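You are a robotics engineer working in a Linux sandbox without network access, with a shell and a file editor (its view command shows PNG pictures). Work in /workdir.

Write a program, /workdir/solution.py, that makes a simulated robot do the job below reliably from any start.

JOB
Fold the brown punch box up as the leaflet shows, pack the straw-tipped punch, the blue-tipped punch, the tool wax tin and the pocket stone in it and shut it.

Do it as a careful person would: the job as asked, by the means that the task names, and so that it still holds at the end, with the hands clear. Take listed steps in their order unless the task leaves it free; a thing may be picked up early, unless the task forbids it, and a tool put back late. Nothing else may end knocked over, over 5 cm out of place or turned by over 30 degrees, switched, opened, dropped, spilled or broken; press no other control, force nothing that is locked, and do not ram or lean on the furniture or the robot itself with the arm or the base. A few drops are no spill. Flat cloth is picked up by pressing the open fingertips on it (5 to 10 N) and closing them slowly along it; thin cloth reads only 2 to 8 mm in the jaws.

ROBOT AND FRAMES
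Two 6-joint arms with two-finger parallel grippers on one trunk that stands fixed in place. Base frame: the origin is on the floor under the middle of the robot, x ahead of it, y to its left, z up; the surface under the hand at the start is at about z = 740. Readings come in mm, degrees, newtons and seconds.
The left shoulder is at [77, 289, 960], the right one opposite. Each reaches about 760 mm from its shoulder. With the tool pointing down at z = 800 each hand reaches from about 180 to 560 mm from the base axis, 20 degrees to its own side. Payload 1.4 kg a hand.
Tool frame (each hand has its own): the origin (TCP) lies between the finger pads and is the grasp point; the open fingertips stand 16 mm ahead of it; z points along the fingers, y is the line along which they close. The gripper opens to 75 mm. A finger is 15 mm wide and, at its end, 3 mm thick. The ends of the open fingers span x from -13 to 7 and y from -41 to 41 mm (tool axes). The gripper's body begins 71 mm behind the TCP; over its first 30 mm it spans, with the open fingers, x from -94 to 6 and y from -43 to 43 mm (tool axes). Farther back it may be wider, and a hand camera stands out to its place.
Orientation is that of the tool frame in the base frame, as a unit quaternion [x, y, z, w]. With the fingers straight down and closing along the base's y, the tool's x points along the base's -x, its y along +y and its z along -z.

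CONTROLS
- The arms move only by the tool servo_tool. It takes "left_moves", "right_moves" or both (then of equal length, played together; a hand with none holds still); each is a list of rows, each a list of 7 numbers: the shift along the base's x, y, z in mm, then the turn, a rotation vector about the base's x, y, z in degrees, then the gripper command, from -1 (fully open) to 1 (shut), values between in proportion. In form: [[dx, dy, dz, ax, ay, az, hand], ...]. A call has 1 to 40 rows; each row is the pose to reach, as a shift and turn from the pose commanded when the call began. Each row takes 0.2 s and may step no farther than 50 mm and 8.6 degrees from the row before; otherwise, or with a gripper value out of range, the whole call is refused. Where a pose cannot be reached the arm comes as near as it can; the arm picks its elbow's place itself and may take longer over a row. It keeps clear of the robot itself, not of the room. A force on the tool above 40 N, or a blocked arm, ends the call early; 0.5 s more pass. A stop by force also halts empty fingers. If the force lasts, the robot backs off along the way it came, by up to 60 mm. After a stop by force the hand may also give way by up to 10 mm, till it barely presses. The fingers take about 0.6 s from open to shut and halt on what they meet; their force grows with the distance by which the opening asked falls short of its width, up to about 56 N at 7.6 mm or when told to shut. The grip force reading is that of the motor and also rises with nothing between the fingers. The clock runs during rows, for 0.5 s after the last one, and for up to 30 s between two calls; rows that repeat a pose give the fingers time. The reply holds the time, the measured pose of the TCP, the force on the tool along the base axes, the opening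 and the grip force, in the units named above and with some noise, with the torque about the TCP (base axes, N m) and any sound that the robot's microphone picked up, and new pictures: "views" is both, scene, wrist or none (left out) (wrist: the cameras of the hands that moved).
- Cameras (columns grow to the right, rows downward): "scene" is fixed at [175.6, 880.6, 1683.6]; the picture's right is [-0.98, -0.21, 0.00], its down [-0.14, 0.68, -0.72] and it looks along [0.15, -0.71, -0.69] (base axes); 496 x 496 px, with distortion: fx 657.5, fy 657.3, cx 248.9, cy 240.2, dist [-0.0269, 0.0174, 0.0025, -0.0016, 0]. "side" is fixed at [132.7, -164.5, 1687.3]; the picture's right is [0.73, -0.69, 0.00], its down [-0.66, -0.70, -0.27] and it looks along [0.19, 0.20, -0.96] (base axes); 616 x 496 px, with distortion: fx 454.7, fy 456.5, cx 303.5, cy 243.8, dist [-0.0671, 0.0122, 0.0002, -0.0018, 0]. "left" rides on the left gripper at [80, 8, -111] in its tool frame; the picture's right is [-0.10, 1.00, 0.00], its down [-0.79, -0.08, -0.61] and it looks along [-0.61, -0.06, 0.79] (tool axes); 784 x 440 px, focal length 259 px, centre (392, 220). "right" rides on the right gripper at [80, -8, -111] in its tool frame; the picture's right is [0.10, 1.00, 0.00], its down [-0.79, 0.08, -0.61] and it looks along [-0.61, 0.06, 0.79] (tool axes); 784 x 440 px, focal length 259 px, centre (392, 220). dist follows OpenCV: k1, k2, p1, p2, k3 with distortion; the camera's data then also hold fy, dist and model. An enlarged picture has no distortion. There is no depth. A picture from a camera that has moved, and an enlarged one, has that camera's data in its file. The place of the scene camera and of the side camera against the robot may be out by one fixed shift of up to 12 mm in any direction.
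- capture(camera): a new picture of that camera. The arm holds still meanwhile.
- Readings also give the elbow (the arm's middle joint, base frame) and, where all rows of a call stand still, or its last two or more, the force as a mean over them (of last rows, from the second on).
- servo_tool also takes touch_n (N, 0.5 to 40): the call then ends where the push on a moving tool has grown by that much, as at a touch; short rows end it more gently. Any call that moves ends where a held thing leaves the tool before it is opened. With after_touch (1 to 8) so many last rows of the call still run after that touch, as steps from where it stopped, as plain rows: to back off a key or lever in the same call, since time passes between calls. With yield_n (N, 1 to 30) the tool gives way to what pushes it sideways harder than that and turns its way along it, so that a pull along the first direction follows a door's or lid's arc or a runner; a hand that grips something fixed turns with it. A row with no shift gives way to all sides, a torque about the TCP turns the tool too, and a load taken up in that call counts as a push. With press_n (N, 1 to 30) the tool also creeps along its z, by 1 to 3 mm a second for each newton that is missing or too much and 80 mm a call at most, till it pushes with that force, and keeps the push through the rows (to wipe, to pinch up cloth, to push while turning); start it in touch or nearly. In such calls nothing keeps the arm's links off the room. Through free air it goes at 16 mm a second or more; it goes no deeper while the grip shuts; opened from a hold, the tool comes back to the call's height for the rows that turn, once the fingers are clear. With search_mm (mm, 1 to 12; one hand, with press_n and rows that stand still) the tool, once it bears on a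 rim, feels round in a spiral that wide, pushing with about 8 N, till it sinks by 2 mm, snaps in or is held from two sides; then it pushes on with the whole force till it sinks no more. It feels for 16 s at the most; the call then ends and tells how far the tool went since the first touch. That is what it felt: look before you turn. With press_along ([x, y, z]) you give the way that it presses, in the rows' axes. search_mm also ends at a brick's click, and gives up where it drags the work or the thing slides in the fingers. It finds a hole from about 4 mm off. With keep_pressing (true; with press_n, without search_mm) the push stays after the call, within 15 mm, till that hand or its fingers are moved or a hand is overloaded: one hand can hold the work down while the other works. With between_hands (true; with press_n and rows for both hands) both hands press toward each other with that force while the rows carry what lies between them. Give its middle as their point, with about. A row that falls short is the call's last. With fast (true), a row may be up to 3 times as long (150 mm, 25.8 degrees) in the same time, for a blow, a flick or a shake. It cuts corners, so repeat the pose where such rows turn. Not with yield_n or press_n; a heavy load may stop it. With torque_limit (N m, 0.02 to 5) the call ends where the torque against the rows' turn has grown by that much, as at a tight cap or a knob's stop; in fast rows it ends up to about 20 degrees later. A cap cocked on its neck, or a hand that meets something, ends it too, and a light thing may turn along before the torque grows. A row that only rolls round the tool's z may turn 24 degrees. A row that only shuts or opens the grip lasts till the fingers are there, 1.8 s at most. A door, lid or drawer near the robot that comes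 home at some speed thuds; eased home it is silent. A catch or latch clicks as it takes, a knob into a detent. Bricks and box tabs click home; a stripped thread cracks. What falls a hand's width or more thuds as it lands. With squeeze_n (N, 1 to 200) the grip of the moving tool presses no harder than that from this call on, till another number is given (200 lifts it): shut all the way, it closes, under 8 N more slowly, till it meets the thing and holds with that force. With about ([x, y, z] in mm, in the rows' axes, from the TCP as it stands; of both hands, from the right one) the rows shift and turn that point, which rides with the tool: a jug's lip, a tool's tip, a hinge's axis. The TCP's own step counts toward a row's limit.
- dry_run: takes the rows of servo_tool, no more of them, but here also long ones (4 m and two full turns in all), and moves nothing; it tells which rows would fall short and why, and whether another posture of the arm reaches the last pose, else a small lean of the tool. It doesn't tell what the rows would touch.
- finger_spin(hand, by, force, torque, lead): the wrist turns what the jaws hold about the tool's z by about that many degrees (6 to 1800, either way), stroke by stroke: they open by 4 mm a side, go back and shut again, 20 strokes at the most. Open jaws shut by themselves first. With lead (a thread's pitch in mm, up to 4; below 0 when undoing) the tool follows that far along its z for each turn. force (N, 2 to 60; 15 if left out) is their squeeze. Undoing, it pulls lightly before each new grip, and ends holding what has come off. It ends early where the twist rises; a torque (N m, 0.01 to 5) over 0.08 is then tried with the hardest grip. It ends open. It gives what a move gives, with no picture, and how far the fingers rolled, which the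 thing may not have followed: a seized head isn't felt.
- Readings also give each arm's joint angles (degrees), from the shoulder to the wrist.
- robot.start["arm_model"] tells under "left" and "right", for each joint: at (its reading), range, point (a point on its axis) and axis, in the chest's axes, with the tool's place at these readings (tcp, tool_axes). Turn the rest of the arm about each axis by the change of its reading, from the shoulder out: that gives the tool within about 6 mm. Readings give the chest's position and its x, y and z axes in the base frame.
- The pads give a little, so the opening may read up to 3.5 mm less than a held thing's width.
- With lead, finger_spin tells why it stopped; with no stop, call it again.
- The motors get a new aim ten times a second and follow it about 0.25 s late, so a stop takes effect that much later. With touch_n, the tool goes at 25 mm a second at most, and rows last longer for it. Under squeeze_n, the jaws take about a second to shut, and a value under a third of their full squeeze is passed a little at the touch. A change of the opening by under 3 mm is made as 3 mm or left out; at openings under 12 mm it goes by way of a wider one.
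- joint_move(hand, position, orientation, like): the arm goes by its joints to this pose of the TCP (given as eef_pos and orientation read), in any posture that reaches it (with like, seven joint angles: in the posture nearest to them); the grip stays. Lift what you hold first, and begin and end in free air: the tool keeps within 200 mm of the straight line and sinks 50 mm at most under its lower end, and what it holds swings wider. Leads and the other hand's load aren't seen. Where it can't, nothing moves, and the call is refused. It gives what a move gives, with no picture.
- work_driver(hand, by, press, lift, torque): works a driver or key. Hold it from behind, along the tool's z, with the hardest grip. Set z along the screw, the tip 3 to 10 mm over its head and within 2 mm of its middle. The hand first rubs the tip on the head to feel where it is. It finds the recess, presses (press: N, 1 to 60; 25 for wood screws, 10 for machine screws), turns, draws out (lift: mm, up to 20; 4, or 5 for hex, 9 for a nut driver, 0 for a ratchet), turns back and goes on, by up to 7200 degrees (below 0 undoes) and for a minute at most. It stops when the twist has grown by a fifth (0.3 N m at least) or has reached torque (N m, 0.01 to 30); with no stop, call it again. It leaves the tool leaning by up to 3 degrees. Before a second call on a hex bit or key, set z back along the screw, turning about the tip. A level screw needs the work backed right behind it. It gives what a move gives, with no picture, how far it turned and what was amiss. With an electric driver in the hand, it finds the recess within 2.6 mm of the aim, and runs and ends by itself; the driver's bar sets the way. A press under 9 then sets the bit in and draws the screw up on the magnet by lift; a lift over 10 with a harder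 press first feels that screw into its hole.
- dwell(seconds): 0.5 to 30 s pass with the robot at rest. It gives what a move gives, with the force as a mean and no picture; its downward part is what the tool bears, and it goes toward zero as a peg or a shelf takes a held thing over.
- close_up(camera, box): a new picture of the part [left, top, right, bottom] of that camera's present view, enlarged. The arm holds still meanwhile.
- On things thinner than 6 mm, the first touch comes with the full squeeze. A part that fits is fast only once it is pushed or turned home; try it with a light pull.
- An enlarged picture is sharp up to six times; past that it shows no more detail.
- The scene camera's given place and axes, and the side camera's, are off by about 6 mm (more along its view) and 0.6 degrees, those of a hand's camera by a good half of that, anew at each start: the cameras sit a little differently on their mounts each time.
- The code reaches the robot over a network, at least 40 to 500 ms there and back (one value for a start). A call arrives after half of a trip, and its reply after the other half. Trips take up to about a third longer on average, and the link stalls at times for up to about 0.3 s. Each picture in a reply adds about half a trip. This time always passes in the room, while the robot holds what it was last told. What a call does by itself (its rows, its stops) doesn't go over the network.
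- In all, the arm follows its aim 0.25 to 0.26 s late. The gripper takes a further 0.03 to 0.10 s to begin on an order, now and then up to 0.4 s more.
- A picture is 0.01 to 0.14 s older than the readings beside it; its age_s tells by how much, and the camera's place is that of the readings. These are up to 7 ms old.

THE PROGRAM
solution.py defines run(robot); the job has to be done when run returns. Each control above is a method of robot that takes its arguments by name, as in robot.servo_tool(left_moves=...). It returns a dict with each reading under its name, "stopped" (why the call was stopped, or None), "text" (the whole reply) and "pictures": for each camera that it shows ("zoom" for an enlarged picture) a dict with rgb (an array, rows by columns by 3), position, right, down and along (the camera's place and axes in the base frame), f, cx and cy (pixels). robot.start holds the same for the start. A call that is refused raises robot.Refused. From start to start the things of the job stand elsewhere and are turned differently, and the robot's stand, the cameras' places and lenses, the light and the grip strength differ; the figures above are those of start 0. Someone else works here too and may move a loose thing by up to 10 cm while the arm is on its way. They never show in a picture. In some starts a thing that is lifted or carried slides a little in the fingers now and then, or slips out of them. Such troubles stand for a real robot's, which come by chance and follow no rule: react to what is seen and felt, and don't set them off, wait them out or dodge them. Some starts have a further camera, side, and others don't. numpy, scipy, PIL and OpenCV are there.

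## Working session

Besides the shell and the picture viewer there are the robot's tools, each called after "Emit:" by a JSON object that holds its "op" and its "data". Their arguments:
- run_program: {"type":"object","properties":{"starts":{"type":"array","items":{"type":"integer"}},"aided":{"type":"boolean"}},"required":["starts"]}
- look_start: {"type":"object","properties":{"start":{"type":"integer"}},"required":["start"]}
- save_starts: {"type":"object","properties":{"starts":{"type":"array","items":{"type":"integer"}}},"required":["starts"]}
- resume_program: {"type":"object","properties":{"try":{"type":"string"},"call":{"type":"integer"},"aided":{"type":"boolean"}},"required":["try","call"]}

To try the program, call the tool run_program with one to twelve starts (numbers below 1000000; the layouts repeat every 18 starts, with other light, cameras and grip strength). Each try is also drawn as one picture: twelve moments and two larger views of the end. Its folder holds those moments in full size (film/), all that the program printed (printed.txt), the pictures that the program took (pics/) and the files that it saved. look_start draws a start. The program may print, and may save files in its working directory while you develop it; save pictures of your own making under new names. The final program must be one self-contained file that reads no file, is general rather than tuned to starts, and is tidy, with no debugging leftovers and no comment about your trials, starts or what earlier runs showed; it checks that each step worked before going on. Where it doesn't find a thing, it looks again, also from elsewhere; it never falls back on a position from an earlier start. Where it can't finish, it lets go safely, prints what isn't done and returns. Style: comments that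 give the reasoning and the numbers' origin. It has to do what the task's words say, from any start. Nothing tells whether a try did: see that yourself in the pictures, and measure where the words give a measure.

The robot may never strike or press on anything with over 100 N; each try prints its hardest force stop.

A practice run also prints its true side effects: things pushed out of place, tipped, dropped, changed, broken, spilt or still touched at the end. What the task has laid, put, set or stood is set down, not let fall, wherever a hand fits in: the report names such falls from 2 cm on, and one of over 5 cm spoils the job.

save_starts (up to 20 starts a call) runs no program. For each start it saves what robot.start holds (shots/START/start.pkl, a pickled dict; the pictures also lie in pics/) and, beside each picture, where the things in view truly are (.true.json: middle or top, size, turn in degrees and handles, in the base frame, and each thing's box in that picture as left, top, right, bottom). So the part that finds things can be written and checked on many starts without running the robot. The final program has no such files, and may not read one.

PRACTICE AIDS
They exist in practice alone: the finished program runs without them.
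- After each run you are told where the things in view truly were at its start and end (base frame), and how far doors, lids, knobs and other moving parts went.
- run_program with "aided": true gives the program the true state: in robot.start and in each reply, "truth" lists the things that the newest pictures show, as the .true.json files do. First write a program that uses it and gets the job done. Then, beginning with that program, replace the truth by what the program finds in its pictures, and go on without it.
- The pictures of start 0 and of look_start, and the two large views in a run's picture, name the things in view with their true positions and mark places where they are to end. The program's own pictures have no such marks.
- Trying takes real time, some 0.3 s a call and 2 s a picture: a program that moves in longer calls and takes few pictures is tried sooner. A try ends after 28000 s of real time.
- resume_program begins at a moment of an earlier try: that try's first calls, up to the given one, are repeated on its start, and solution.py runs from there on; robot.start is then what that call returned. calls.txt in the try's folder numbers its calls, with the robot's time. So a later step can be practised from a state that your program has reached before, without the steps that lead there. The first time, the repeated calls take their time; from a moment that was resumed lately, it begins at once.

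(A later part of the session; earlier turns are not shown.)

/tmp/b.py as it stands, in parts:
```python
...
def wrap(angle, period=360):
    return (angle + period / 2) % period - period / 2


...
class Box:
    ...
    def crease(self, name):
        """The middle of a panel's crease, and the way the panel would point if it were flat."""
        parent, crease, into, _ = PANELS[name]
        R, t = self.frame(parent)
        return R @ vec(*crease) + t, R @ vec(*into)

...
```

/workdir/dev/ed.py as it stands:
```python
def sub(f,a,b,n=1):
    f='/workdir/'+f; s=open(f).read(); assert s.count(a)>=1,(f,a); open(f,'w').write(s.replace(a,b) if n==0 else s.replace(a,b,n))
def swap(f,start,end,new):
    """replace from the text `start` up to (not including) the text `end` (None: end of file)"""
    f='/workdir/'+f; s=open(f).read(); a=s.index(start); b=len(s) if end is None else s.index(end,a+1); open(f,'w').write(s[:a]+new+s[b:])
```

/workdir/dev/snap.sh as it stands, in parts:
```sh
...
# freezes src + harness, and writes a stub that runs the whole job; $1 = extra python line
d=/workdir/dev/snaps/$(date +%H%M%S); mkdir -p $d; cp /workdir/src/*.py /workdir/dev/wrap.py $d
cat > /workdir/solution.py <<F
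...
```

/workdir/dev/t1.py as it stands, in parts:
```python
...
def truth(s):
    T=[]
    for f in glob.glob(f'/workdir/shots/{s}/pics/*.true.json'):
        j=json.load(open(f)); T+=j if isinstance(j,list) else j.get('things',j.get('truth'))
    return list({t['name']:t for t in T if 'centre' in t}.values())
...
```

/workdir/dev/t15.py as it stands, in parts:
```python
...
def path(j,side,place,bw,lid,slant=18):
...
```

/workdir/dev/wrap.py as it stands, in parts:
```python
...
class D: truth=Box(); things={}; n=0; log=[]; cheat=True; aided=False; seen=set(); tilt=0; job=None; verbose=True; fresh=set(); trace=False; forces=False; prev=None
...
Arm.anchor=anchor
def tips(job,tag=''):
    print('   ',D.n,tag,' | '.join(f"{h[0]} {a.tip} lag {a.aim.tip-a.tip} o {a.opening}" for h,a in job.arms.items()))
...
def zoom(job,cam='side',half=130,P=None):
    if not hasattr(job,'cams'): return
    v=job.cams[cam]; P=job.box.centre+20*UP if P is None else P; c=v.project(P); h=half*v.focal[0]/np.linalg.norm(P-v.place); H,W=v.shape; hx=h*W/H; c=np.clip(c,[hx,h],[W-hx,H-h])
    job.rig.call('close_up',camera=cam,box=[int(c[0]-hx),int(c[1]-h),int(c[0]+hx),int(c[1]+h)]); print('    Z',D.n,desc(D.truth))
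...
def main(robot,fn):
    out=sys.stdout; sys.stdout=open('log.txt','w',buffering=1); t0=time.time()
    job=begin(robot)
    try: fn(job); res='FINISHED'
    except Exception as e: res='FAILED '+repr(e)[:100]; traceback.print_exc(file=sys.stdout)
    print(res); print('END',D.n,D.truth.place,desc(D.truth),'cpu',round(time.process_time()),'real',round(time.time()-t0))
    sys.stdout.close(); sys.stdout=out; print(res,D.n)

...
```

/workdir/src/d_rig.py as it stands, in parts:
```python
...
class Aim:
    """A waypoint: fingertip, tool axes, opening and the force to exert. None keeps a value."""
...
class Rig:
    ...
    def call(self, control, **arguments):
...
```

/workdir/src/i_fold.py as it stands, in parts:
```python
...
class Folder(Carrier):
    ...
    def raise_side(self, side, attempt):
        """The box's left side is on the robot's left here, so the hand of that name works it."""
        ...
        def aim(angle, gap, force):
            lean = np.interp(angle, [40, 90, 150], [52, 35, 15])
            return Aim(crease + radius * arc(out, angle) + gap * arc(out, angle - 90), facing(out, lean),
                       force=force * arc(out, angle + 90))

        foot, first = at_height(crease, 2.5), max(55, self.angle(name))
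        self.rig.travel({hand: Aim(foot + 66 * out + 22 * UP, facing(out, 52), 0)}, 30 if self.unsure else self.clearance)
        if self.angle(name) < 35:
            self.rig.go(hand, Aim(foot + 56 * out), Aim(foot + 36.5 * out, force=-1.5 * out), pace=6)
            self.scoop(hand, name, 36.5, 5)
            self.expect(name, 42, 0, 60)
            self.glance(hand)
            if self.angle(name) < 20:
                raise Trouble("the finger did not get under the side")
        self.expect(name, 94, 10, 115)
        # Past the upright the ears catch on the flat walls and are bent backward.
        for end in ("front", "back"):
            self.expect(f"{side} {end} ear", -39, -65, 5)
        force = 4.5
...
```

Emit:
{"op": "run_program", "data": {"starts": [19,23,26], "aided": true}}

```text
start 19: the program ran to its end; ended at 348 s after 213 calls; force stops 0; side effects: none; picture: runs/087_start19/film.png
truly, at the start (base frame, mm): brown punch box middle [443.0, -48.0, 741.0], turned 121.0 degrees; straw-tipped punch middle [244.0, 222.0, 749.0], turned -102.0 degrees; brown punch box inside top [441.0, -49.0, 743.0], turned 121.0 degrees; blue-tipped punch middle [465.0, 229.0, 748.0], turned -28.0 degrees; tool wax tin middle [358.0, -374.0, 749.0], turned 83.0 degrees; pocket stone middle [450.0, -241.0, 748.0], turned -89.0 degrees; brown punch box lid middle [298.0, -134.0, 741.0], turned to -0.0 degrees (shut 90.0, open 0.0); brown punch box lid flap middle [232.0, -174.0, 741.0], turned to 0.0 degrees (shut 90.0, open 0.0); brown punch box left lid wing middle [341.0, -212.0, 741.0], turned to 0.0 degrees (shut 90.0, open 0.0); brown punch box back wall middle [368.0, -93.0, 741.0], turned to -0.0 degrees (shut 90.0, open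 0.0); brown punch box right lid wing middle [250.0, -60.0, 741.0], turned to 0.0 degrees (shut 90.0, open 0.0); brown punch box right back ear middle [318.0, -7.0, 741.0], turned to 0.0 degrees (shut 90.0, open 0.0); brown punch box left back ear middle [419.0, -177.0, 741.0], turned to 0.0 degrees (shut 90.0, open 0.0); brown punch box right side middle [392.0, 37.0, 741.0], turned to -0.0 degrees (shut 90.0, open 0.0); brown punch box left side middle [493.0, -134.0, 741.0], turned to -0.0 degrees (shut 90.0, open 0.0); brown punch box right front ear middle [469.0, 82.0, 741.0], turned to -0.0 degrees (shut 90.0, open 0.0)
truly, at the end (base frame, mm): brown punch box middle [336.0, -2.0, 741.0], turned -90.0 degrees; straw-tipped punch middle [350.0, 334.0, 749.0], turned -179.0 degrees; brown punch box inside top [338.0, -2.0, 743.0], turned -90.0 degrees; blue-tipped punch middle [526.0, 259.0, 748.0], turned -91.0 degrees; tool wax tin middle [337.0, -378.0, 749.0], turned 83.0 degrees; pocket stone middle [520.0, -254.0, 748.0], turned -89.0 degrees; brown punch box right side middle [336.0, -78.0, 764.0], turned to 93.1 degrees (shut 90.0, open 0.0); brown punch box right back ear middle [416.0, -94.0, 765.0], turned to -38.4 degrees (shut 90.0, open 0.0); brown punch box left side middle [337.0, 97.0, 742.0], turned to 0.1 degrees (shut 90.0, open 0.0); brown punch box left back ear middle [423.0, 96.0, 742.0], turned to 0.1 degrees (shut 90.0, open 0.0); brown punch box right front ear middle [253.0, -95.0, 765.0], turned to -38.4 degrees (shut 90.0, open 0.0); brown punch box left front ear middle [247.0, 97.0, 742.0], turned to 0.0 degrees (shut 90.0, open 0.0); brown punch box left lid wing middle [508.0, 86.0, 742.0], turned to 0.1 degrees (shut 90.0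, open 0.0); brown punch box right lid wing middle [507.0, -92.0, 742.0], turned to 0.0 degrees (shut 90.0, open 0.0); brown punch box back wall middle [423.0, -3.0, 742.0], turned to 0.0 degrees (shut 90.0, open 0.0); brown punch box front wall middle [249.0, -2.0, 742.0], turned to 0.0 degrees (shut 90.0, open 0.0)
truly, parts that move: brown punch box lid turns from 90 (shut) to 0 (open) degrees: -0 at the start, -0 to 0.1 on the way, 0.1 at the end; brown punch box lid flap turns from 90 (shut) to 0 (open) degrees: 0 at the start, -0.1 to 0 on the way, -0.1 at the end; brown punch box left lid wing turns from 90 (shut) to 0 (open) degrees: 0 at the start, 0 to 0.1 on the way, 0.1 at the end; brown punch box back wall turns from 90 (shut) to 0 (open) degrees: -0 at the start, -0.1 to 0.1 on the way, 0 at the end; brown punch box right lid wing turns from 90 (shut) to 0 (open) degrees: 0 at the start, 0 to 0 on the way, 0 at the end; brown punch box right back ear turns from 90 (shut) to 0 (open) degrees: 0 at the start, -72.1 to 0.7 on the way, -38.4 at the end; brown punch box left back ear turns from 90 (shut) to 0 (open) degrees: 0 at the start, 0 to 0.1 on the way, 0.1 at the end; brown punch box right side turns from 90 (shut) to 0 (open) degrees: -0 at the start, -0.1 to 158.8 on the way, 93.1 at the end
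FINISHED 213

start 23: the program ran to its end; ended at 329 s after 177 calls; force stops 0; side effects: none; picture: runs/087_start23/film.png
truly, at the start (base frame, mm): brown punch box middle [508.0, -148.0, 741.0], turned 55.0 degrees; straw-tipped punch middle [411.0, 84.0, 749.0], turned 12.0 degrees; brown punch box inside top [506.0, -147.0, 743.0], turned 55.0 degrees; blue-tipped punch middle [547.0, 95.0, 748.0], turned -145.0 degrees; tool wax tin middle [525.0, -419.0, 749.0], turned 170.0 degrees; pocket stone middle [440.0, -368.0, 748.0], turned 64.0 degrees; brown punch box left back ear middle [381.0, -180.0, 741.0], turned to 0.0 degrees (shut 90.0, open 0.0); brown punch box left side middle [451.0, -230.0, 741.0], turned to -0.0 degrees (shut 90.0, open 0.0); brown punch box left lid wing middle [317.0, -123.0, 741.0], turned to 0.0 degrees (shut 90.0, open 0.0); brown punch box left front ear middle [525.0, -280.0, 741.0], turned to -0.0 degrees (shut 90.0, open 0.0); brown punch box back wall middle [437.0, -99.0, 741.0], turned to -0.0 degrees (shut 90.0, open 0.0); brown punch box lid middle [370.0, -52.0, 741.0], turned to -0.0 degrees (shut 90.0, open 0.0); folded blue t-shirt middle [540.0, 458.0, 769.0], turned -89.0 degrees; folded blue t-shirt middle [536.0, 448.0, 749.0], turned -91.0 degrees; brown punch box front wall middle [579.0, -198.0, 741.0], turned to -0.0 degrees (shut 90.0, open 0.0); brown punch box lid flap middle [306.0, -8.0, 741.0], turned to 0.0 degrees (shut 90.0, open 0.0)
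truly, at the end (base frame, mm): brown punch box middle [333.0, -4.0, 742.0], turned -91.0 degrees; straw-tipped punch middle [586.0, 209.0, 749.0], turned 89.0 degrees; brown punch box inside top [334.0, -4.0, 743.0], turned -91.0 degrees; blue-tipped punch middle [541.0, 236.0, 748.0], turned -91.0 degrees; tool wax tin middle [525.0, -419.0, 749.0], turned 170.0 degrees; pocket stone middle [440.0, -397.0, 748.0], turned -1.0 degrees; brown punch box right side middle [332.0, -78.0, 764.0], turned to 94.3 degrees (shut 90.0, open 0.0); brown punch box right back ear middle [411.0, -97.0, 765.0], turned to -41.6 degrees (shut 90.0, open 0.0); brown punch box left side middle [334.0, 96.0, 742.0], turned to 0.1 degrees (shut 90.0, open 0.0); brown punch box left back ear middle [421.0, 94.0, 742.0], turned to 0.1 degrees (shut 90.0, open 0.0); brown punch box right front ear middle [249.0, -96.0, 765.0], turned to -41.6 degrees (shut 90.0, open 0.0); brown punch box left front ear middle [245.0, 97.0, 742.0], turned to 0.0 degrees (shut 90.0, open 0.0); brown punch box left lid wing middle [505.0, 82.0, 742.0], turned to 0.1 degrees (shut 90.0, open 0.0); brown punch box right lid wing middle [502.0, -95.0, 742.0], turned to 0.0 degrees (shut 90.0, open 0.0); brown punch box back wall middle [420.0, -5.0, 741.0], turned to -0.0 degrees (shut 90.0, open 0.0); brown punch box front wall middle [246.0, -2.0, 742.0], turned to 0.1 degrees (shut 90.0, open 0.0)
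truly, parts that move: brown punch box left back ear turns from 90 (shut) to 0 (open) degrees: 0 at the start, 0 to 1.7 on the way, 0.1 at the end; brown punch box left side turns from 90 (shut) to 0 (open) degrees: -0 at the start, -0 to 0.2 on the way, 0.1 at the end; brown punch box left lid wing turns from 90 (shut) to 0 (open) degrees: 0 at the start, 0 to 0.1 on the way, 0.1 at the end; brown punch box left front ear turns from 90 (shut) to 0 (open) degrees: -0 at the start, -0 to 0.1 on the way, 0 at the end; brown punch box back wall turns from 90 (shut) to 0 (open) degrees: -0 at the start, -0.1 to 0.1 on the way, -0 at the end; brown punch box lid turns from 90 (shut) to 0 (open) degrees: -0 at the start, -0 to 0.1 on the way, 0 at the end; brown punch box front wall turns from 90 (shut) to 0 (open) degrees: -0 at the start, -0 to 0.4 on the way, 0.1 at the end; brown punch box lid flap turns from 90 (shut) to 0 (open) degrees: 0 at the start, 0 to 0 on the way, -0 at the end
FINISHED 177

start 26: the program ran to its end; ended at 367 s after 227 calls; force stops 0; side effects: none; picture: runs/087_start26/film.png
truly, at the start (base frame, mm): brown punch box middle [432.0, 108.0, 741.0], turned 109.0 degrees; straw-tipped punch middle [285.0, 329.0, 749.0], turned 34.0 degrees; brown punch box inside top [430.0, 108.0, 743.0], turned 109.0 degrees; blue-tipped punch middle [279.0, 236.0, 748.0], turned -18.0 degrees; tool wax tin middle [378.0, -185.0, 749.0], turned -155.0 degrees; pocket stone middle [458.0, -149.0, 748.0], turned -146.0 degrees; brown punch box right back ear middle [318.0, 173.0, 741.0], turned to 0.0 degrees (shut 90.0, open 0.0); brown punch box left lid wing middle [300.0, -32.0, 741.0], turned to 0.0 degrees (shut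 90.0, open 0.0); brown punch box right side middle [399.0, 202.0, 741.0], turned to -0.0 degrees (shut 90.0, open 0.0); brown punch box left back ear middle [384.0, -14.0, 741.0], turned to 0.0 degrees (shut 90.0, open 0.0); brown punch box right lid wing middle [241.0, 135.0, 741.0], turned to 0.0 degrees (shut 90.0, open 0.0); brown punch box back wall middle [350.0, 80.0, 741.0], turned to -0.0 degrees (shut 90.0, open 0.0); brown punch box lid middle [273.0, 52.0, 741.0], turned to -0.0 degrees (shut 90.0, open 0.0); brown punch box right front ear middle [483.0, 231.0, 741.0], turned to -0.0 degrees (shut 90.0, open 0.0); brown punch box lid flap middle [201.0, 27.0, 741.0], turned to 0.0 degrees (shut 90.0, open 0.0); brown punch box left side middle [465.0, 15.0, 741.0], turned to -0.0 degrees (shut 90.0, open 0.0)
truly, at the end (base frame, mm): brown punch box middle [333.0, 6.0, 742.0], turned -91.0 degrees; straw-tipped punch middle [285.0, 329.0, 749.0], turned 34.0 degrees; brown punch box inside top [335.0, 6.0, 743.0], turned -91.0 degrees; blue-tipped punch middle [415.0, 338.0, 748.0], turned 0.0 degrees; tool wax tin middle [320.0, -310.0, 749.0], turned -155.0 degrees; pocket stone middle [517.0, -239.0, 748.0], turned -90.0 degrees; brown punch box right side middle [331.0, -69.0, 764.0], turned to 93.5 degrees (shut 90.0, open 0.0); brown punch box right back ear middle [411.0, -87.0, 765.0], turned to -39.4 degrees (shut 90.0, open 0.0); brown punch box left side middle [335.0, 105.0, 742.0], turned to 0.1 degrees (shut 90.0, open 0.0); brown punch box left back ear middle [421.0, 103.0, 742.0], turned to 0.1 degrees (shut 90.0, open 0.0); brown punch box right front ear middle [248.0, -85.0, 765.0], turned to -39.4 degrees (shut 90.0, open 0.0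); brown punch box left front ear middle [246.0, 107.0, 742.0], turned to 0.0 degrees (shut 90.0, open 0.0); brown punch box right lid wing middle [502.0, -87.0, 742.0], turned to 0.1 degrees (shut 90.0, open 0.0); brown punch box left lid wing middle [506.0, 91.0, 742.0], turned to 0.1 degrees (shut 90.0, open 0.0); brown punch box back wall middle [420.0, 4.0, 741.0], turned to -0.0 degrees (shut 90.0, open 0.0); brown punch box front wall middle [246.0, 8.0, 742.0], turned to 0.0 degrees (shut 90.0, open 0.0)
truly, parts that move: brown punch box right back ear turns from 90 (shut) to 0 (open) degrees: 0 at the start, -72.7 to 0.6 on the way, -39.4 at the end; brown punch box left lid wing turns from 90 (shut) to 0 (open) degrees: 0 at the start, 0 to 0.1 on the way, 0.1 at the end; brown punch box right side turns from 90 (shut) to 0 (open) degrees: -0 at the start, -0.1 to 159 on the way, 93.5 at the end; brown punch box left back ear turns from 90 (shut) to 0 (open) degrees: 0 at the start, 0 to 1 on the way, 0.1 at the end; brown punch box right lid wing turns from 90 (shut) to 0 (open) degrees: 0 at the start, 0 to 0.1 on the way, 0.1 at the end; brown punch box back wall turns from 90 (shut) to 0 (open) degrees: -0 at the start, -0.2 to 0.1 on the way, -0 at the end; brown punch box lid turns from 90 (shut) to 0 (open) degrees: -0 at the start, -0 to 0.2 on the way, 0.1 at the end; brown punch box right front ear turns from 90 (shut) to 0 (open) degrees: -0 at the start, -72.8 to 0.1 on the way, -39.4 at the end
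FINISHED 227
```

```bash
cd /workdir; for s in 19 23 26; do echo == $s; grep -v "sight\|carry\|    f " runs/087_start$s/log.txt | cut -c1-200; done
```

```text
== 19
CAL 21 [ 433.4  -45.2 -148.8] [-9.6  2.8  0.2] [-0.1 -0.1  0.2  2.5  1.7  2.3] [ 0.3 -0.3  0.7 -0.2  0.1  0. ]
  119 f/look ok n413 0.95 d[-10.3   2.8   0.3] 
MARK moving the box #0 call 120 t 173.0
  123 drag/glance ok n189 0.94 d[-9.2  2.   0.3] 
  132 persist/look FAIL n19 0.04 d[ -0.4 -33.5  -8.3] 
  132 persist/look ok n439 0.94 R d[-9.3  2.5  0.7] 
MARK moving the box #1 call 133 t 199.1
  137 drag/glance ok n180 0.90 d[-10.    3.3   0.9] 
  146 persist/look ok n459 0.94 d[-9.4  1.3  0.2] 
MARK moving the box #2 call 147 t 227.6
  151 drag/glance ok n184 0.88 d[-7.9  0.8  0.1] 
  161 persist/look ok n512 0.94 d[-10.4   0.3   0.4] 
MARK moving the box #3 call 162 t 258.0
  166 drag/glance ok n174 0.97 d[-6.6 -0.9  0.7] 
  176 persist/look ok n427 0.94 d[-11.    2.5   0.2] 
MARK raising the right side #0 call 177 t 285.5
  179 pin/glance ok n159 0.82 d[-12.1  -0.    0.1] 
  182 pry/glance ok n148 0.91 d[-11.4   2.7   0.3] 
  193 raise_side/glance ok n145 0.81 d[-11.4   2.8   0.2] rs=47+0
  213 persist/look ok n537 0.97 d[-12.3   1.8   0. ] rs=93-2 rfe=-38-3 rbe=-38+1
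FINISHED
END 213 [336.  -2.   0.] rs=93 rfe=-38 rbe=-38 cpu 40 real 284
== 23
CAL 22 [ 503.9 -141.   146.1] [-4.1  7.   1.1] [-0.8  0.4 -1.1  4.8  0.8 -2.8] [ 0.4  0.5 -0.  -2.  -0.5 -2.1]
  95 f/look ok n458 0.94 d[-5.4  7.6  1. ] 
MARK moving the box #0 call 96 t 163.0
  100 drag/glance ok n161 0.85 d[-3.7  9.5  1.3] 
  112 persist/look ok n440 0.96 d[-6.6  6.5  0.7] 
MARK moving the box #1 call 113 t 198.8
  116 drag/glance ok n162 0.92 d[-4.3  3.8  0.7] 
  126 persist/look ok n497 0.94 d[-8.   4.6  0.6] 
MARK moving the box #2 call 127 t 231.6
  129 drag/glance ok n156 0.96 d[-5.9  2.5  0.8] 
  139 persist/look ok n411 0.95 d[-8.6  5.9  1.1] 
MARK raising the right side #0 call 140 t 259.7
  142 pin/glance ok n170 0.82 d[-9.4  2.6  0.9] 
  145 pry/glance ok n118 0.88 d[-7.9  6.7  1.2] 
  156 raise_side/glance ok n104 0.78 d[-7.3  7.1  0.9] rs=48-1
  177 persist/look ok n497 0.94 d[-9.   5.7  0.8] rs=94-2 rfe=-42-4 rbe=-42+1
FINISHED
END 177 [333.  -4.  -1.] rs=94 rfe=-42 rbe=-42 cpu 37 real 267
== 26
CAL 22 [ 429.6  106.9 -160.2] [-2.4 -1.1  0.8] [-0.2 -0.   0.4  0.7  0.2  0.9] [ 0.6  0.1 -0.2 -1.6  2.  -4. ]
  102 f/look ok n399 0.93 d[-1.2 -1.   0.9] 
MARK moving the box #0 call 103 t 144.5
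  107 drag/glance ok n188 0.94 d[-2.1 -0.2  1. ] 
  117 persist/look ok n402 0.92 d[-1.9 -1.9  0.6] 
MARK moving the box #1 call 118 t 171.0
  121 drag/glance ok n177 0.90 d[-2.7 -0.3  0.9] 
  130 persist/look ok n426 0.91 d[-1.  -2.7  0.1] 
MARK moving the box #2 call 131 t 197.5
  135 drag/glance ok n174 0.91 d[-0.8 -1.3  0.1] 
  144 persist/look ok n472 0.88 d[-3.4 -2.5  0.8] 
MARK moving the box #3 call 145 t 226.4
  trim 146 right [ 0.  -0.4  2.5 -1.3  0.2 -0.1] [ 30.3  69.1  34.5  70.8  87.8 -23.7]
  149 drag/glance ok n160 0.97 d[ 0.1 -3.2  1. ] 
  159 persist/look ok n404 0.92 d[-3.9 -1.7  0.4] 
MARK raising the right side #0 call 160 t 254.1
  162 pin/glance ok n145 0.81 d[-5.9 -3.   0.1] 
  166 pry/glance ok n135 0.88 d[-4.8 -1.4  0.4] 
  177 raise_side/glance ok n135 0.94 d[-5.8 -0.8  0.3] rs=46-1
  194 persist/look ok n346 0.83 d[-3.9 -3.   0.1] rs=28-1 rfe=0-1 rbe=0+1
MARK raising the right side #1 call 195 t 315.2
  199 pin/glance ok n106 0.62 d[-4.5 -2.4  0.2] 
  206 raise_side/glance ok n137 0.90 d[-5.5 -1.2  0. ] rs=57-1
  227 persist/look ok n516 0.96 d[-4.2 -1.1 -0.1] rs=94-2 rfe=-39-3 rbe=-39+1
FINISHED
END 227 [333.   6.  -1.] rs=94 rfe=-39 rbe=-39 cpu 40 real 297
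```

```bash
cd /workdir; cat > solution.py <<'E'
import sys; sys.path[:0]=['/workdir/dev']
from wrap import *
D.cheat=False
def f(job):
    go=job.rig.go; a=job.arms['right']
    def g(hand,*p,**k):
        go(hand,*p,**k)
        if hand=='right':
            job.rig.call('capture',camera='right'); c,out=job.box.crease('right side'); t=a.tip-c; w=a.aim.tip-c
            print('  ',D.n,sys._getframe(1).f_code.co_name,sys._getframe(1).f_lineno,'tip',np.array([t@out,t[2]]),'aim',np.array([w@out,w[2]]),'F',a.aim.force,'rs',D.truth.angles['right side'],D.truth.place)
            if 'raise_side' in sys._getframe(1).f_code.co_name and D.n<215: zoom(job,'scene',70,c+30*out+10*UP)
    job.rig.go=g
    job.raise_side('right',0)
def run(robot): main(robot,f)
E
```

```text
(no output)
```

Emit:
{"op": "resume_program", "data": {"try": "087_start26", "call": 160, "aided": true}}

```text
start 26: the program ran to its end; ended at 312 s after 55 calls; force stops 0; side effects: none; picture: runs/088_start26/film.png
truly, at the start (base frame, mm): brown punch box middle [432.0, 108.0, 741.0], turned 109.0 degrees; straw-tipped punch middle [285.0, 329.0, 749.0], turned 34.0 degrees; brown punch box inside top [430.0, 108.0, 743.0], turned 109.0 degrees; blue-tipped punch middle [279.0, 236.0, 748.0], turned -18.0 degrees; tool wax tin middle [378.0, -185.0, 749.0], turned -155.0 degrees; pocket stone middle [458.0, -149.0, 748.0], turned -146.0 degrees; brown punch box right back ear middle [318.0, 173.0, 741.0], turned to 0.0 degrees (shut 90.0, open 0.0); brown punch box left lid wing middle [300.0, -32.0, 741.0], turned to 0.0 degrees (shut 90.0, open 0.0); brown punch box right side middle [399.0, 202.0, 741.0], turned to -0.0 degrees (shut 90.0, open 0.0); brown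 punch box left back ear middle [384.0, -14.0, 741.0], turned to 0.0 degrees (shut 90.0, open 0.0); brown punch box right lid wing middle [241.0, 135.0, 741.0], turned to 0.0 degrees (shut 90.0, open 0.0); brown punch box back wall middle [350.0, 80.0, 741.0], turned to -0.0 degrees (shut 90.0, open 0.0); brown punch box lid middle [273.0, 52.0, 741.0], turned to -0.0 degrees (shut 90.0, open 0.0); brown punch box right front ear middle [483.0, 231.0, 741.0], turned to -0.0 degrees (shut 90.0, open 0.0); brown punch box lid flap middle [201.0, 27.0, 741.0], turned to 0.0 degrees (shut 90.0, open 0.0); brown punch box left side middle [465.0, 15.0, 741.0], turned to -0.0 degrees (shut 90.0, open 0.0)
truly, at the end (base frame, mm): brown punch box middle [333.0, 3.0, 741.0], turned -91.0 degrees; straw-tipped punch middle [285.0, 329.0, 749.0], turned 34.0 degrees; brown punch box inside top [334.0, 3.0, 743.0], turned -91.0 degrees; blue-tipped punch middle [415.0, 338.0, 748.0], turned 0.0 degrees; tool wax tin middle [320.0, -310.0, 749.0], turned -155.0 degrees; pocket stone middle [517.0, -239.0, 748.0], turned -90.0 degrees; brown punch box left side middle [335.0, 102.0, 742.0], turned to 0.1 degrees (shut 90.0, open 0.0); brown punch box right side middle [331.0, -86.0, 760.0], turned to 55.6 degrees (shut 90.0, open 0.0); brown punch box left front ear middle [245.0, 104.0, 742.0], turned to 0.0 degrees (shut 90.0, open 0.0); brown punch box left back ear middle [421.0, 100.0, 742.0], turned to 0.1 degrees (shut 90.0, open 0.0); brown punch box right front ear middle [242.0, -85.0, 760.0], turned to -0.7 degrees (shut 90.0, open 0.0); brown punch box right back ear middle [417.0, -88.0, 760.0], turned to -0.7 degrees (shut 90.0, open 0.0); brown punch box front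 wall middle [246.0, 5.0, 742.0], turned to 0.0 degrees (shut 90.0, open 0.0); brown punch box back wall middle [419.0, 1.0, 741.0], turned to 0.0 degrees (shut 90.0, open 0.0); brown punch box wall top middle [220.0, 5.0, 742.0], turned to 0.1 degrees (shut 90.0, open 0.0); brown punch box inner wall middle [194.0, 6.0, 742.0], turned to 0.1 degrees (shut 90.0, open 0.0)
truly, parts that move: brown punch box right back ear turns from 90 (shut) to 0 (open) degrees: 0 at the start, -2.7 to 0.6 on the way, -0.7 at the end; brown punch box left lid wing turns from 90 (shut) to 0 (open) degrees: 0 at the start, 0 to 0.1 on the way, 0.1 at the end; brown punch box right side turns from 90 (shut) to 0 (open) degrees: -0 at the start, -0.1 to 135.8 on the way, 55.6 at the end; brown punch box left back ear turns from 90 (shut) to 0 (open) degrees: 0 at the start, 0 to 1 on the way, 0.1 at the end; brown punch box right lid wing turns from 90 (shut) to 0 (open) degrees: 0 at the start, 0 to 0.1 on the way, 0.1 at the end; brown punch box back wall turns from 90 (shut) to 0 (open) degrees: -0 at the start, -0.2 to 0.1 on the way, 0 at the end; brown punch box lid turns from 90 (shut) to 0 (open) degrees: -0 at the start, -0 to 0.2 on the way, 0.1 at the end; brown punch box right front ear turns from 90 (shut) to 0 (open) degrees: -0 at the start, -2.8 to 0.1 on the way, -0.7 at the end
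FINISHED 215
```

```bash
cd /workdir; cat runs/088_start26/log.txt | cut -c1-200 | head -50; ls runs/088_start26/pics | grep zoom.png
```

```text
  162 pin/glance ok n148 0.82 d[-5.4 -3.   0.1] 
  167 pry/glance ok n136 0.89 d[-4.6 -1.1  0.5] 
   170 pry 52 tip [44.7 10.3] aim [46.8  6.2] F [ 0.2 12.7  2.8] rs 17.4 [333.   3.  -1.]
   172 pry 62 tip [13.6 21.2] aim [44.7 14. ] F [ 0.2 13.2  1. ] rs 8.4 [333.   3.  -1.]
   179 raise_side 92 tip [43.1 -0.1] aim [36.5  1. ] F [ 0.   1.5 -0. ] rs 4.3 [333.   3.  -1.]
    Z 180 rs=4
   182 scoop 70 tip [32.3 26.5] aim [28.8 21. ] F [0.  3.9 3.3] rs 41.8 [333.   3.  -1.]
  183 raise_side/glance ok n133 0.94 d[-5.7 -1.   0.2] rs=42-1
   185 raise_side 105 tip [16.8 39.2] aim [23.5 26.4] F [0.  3.7 2.6] rs 65.9 [333.   3.  -1.]
    Z 186 rs=66
   188 raise_side 105 tip [12.3 41.2] aim [15.9 31.5] F [0.  2.5 0.9] rs 71.9 [333.   3.  -1.]
    Z 189 rs=72
   191 raise_side 105 tip [ 2.4 43.3] aim [ 7.2 34.5] F [0.  2.7 0.2] rs 84.6 [333.   3.  -1.]
    Z 192 rs=85
   194 raise_side 105 tip [-7.9 43.4] aim [-2.  35.2] F [ 0.   2.7 -0.5] rs 98.3 [333.   3.  -1.]
    Z 195 rs=98
   197 raise_side 105 tip [-19.1  39.9] aim [-11.7  33.1] F [ 0.   2.4 -1.1] rs 113.3 [333.   3.  -1.]
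    Z 198 rs=113
   200 raise_side 105 tip [-28.5  35.4] aim [-20.4  28.4] F [ 0.   2.1 -1.7] rs 126.9 [333.   3.  -1.]
    Z 201 rs=127
   203 raise_side 105 tip [-33.5  30.6] aim [-27.5  21.5] F [ 0.   1.5 -2.2] rs 135.8 [333.   3.  -1.]
    Z 204 rs=136 rfe=-3 rbe=-3
   206 raise_side 105 tip [-32.3   9.7] aim [-32.   13.9] F [ 0.   1.3 -3.3] rs 71.7 [333.   3.  -1.]
    Z 207 rs=72 rfe=-1 rbe=-1
   210 raise_side 111 tip [20.6 30.5] aim [22.1 27.6] F [0. 0. 0.] rs 49.5 [333.   3.  -1.]
    Z 211 rs=50 rfe=-1 rbe=-1
   213 raise_side 112 tip [51.  87.9] aim [50.1 88.5] F [0. 0. 0.] rs 55.6 [333.   3.  -1.]
    Z 214 rs=56 rfe=-1 rbe=-1
FINISHED
END 215 [333.   3.  -1.] rs=56 rfe=-1 rbe=-1 cpu 3 real 66
214_zoom.png
220_zoom.png
223_zoom.png
227_zoom.png
230_zoom.png
233_zoom.png
236_zoom.png
239_zoom.png
242_zoom.png
246_zoom.png
250_zoom.png
```

```bash
cd /workdir; python3 - <<'E'
import sys; sys.path.insert(0,'dev')
from ed import *
sub('src/i_fold.py','''            self.rig.go(hand, Aim(foot + 56 * out), Aim(foot + 36.5 * out, force=-1.5 * out), pace=6)
            self.scoop(hand, name, 36.5, 5)
''','''            # A fingertip that catches only the very edge would slip off later, but it widens the gap.
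            for _ in range(2):
                self.rig.go(hand, Aim(foot + 56 * out, force=ZERO), Aim(foot + 36.5 * out, force=-1.5 * out), pace=6)
                well_under = (arm.tip - foot) @ out < 41.5
                self.scoop(hand, name, 36.5, 5)
                if well_under:
                    break
''')
sub('dev/wrap.py','''def tips(job''','''import i_fold
_scoop=i_fold.Folder.scoop
def scoop(self,hand,name,radius,lift):
    c,out=self.box.crease(name); t=self.arms[hand].tip-c; _scoop(self,hand,name,radius,lift); u=self.arms[hand].tip-c
    print('  scoop',D.n,name,f'{t@out:.1f} {t[2]:.1f} -> r {np.hypot(u@out,u[2]):.1f}')
i_fold.Folder.scoop=scoop
def tips(job''')
E
dev/snap.sh 'D.cheat=False'
```

```text
(no output)
```

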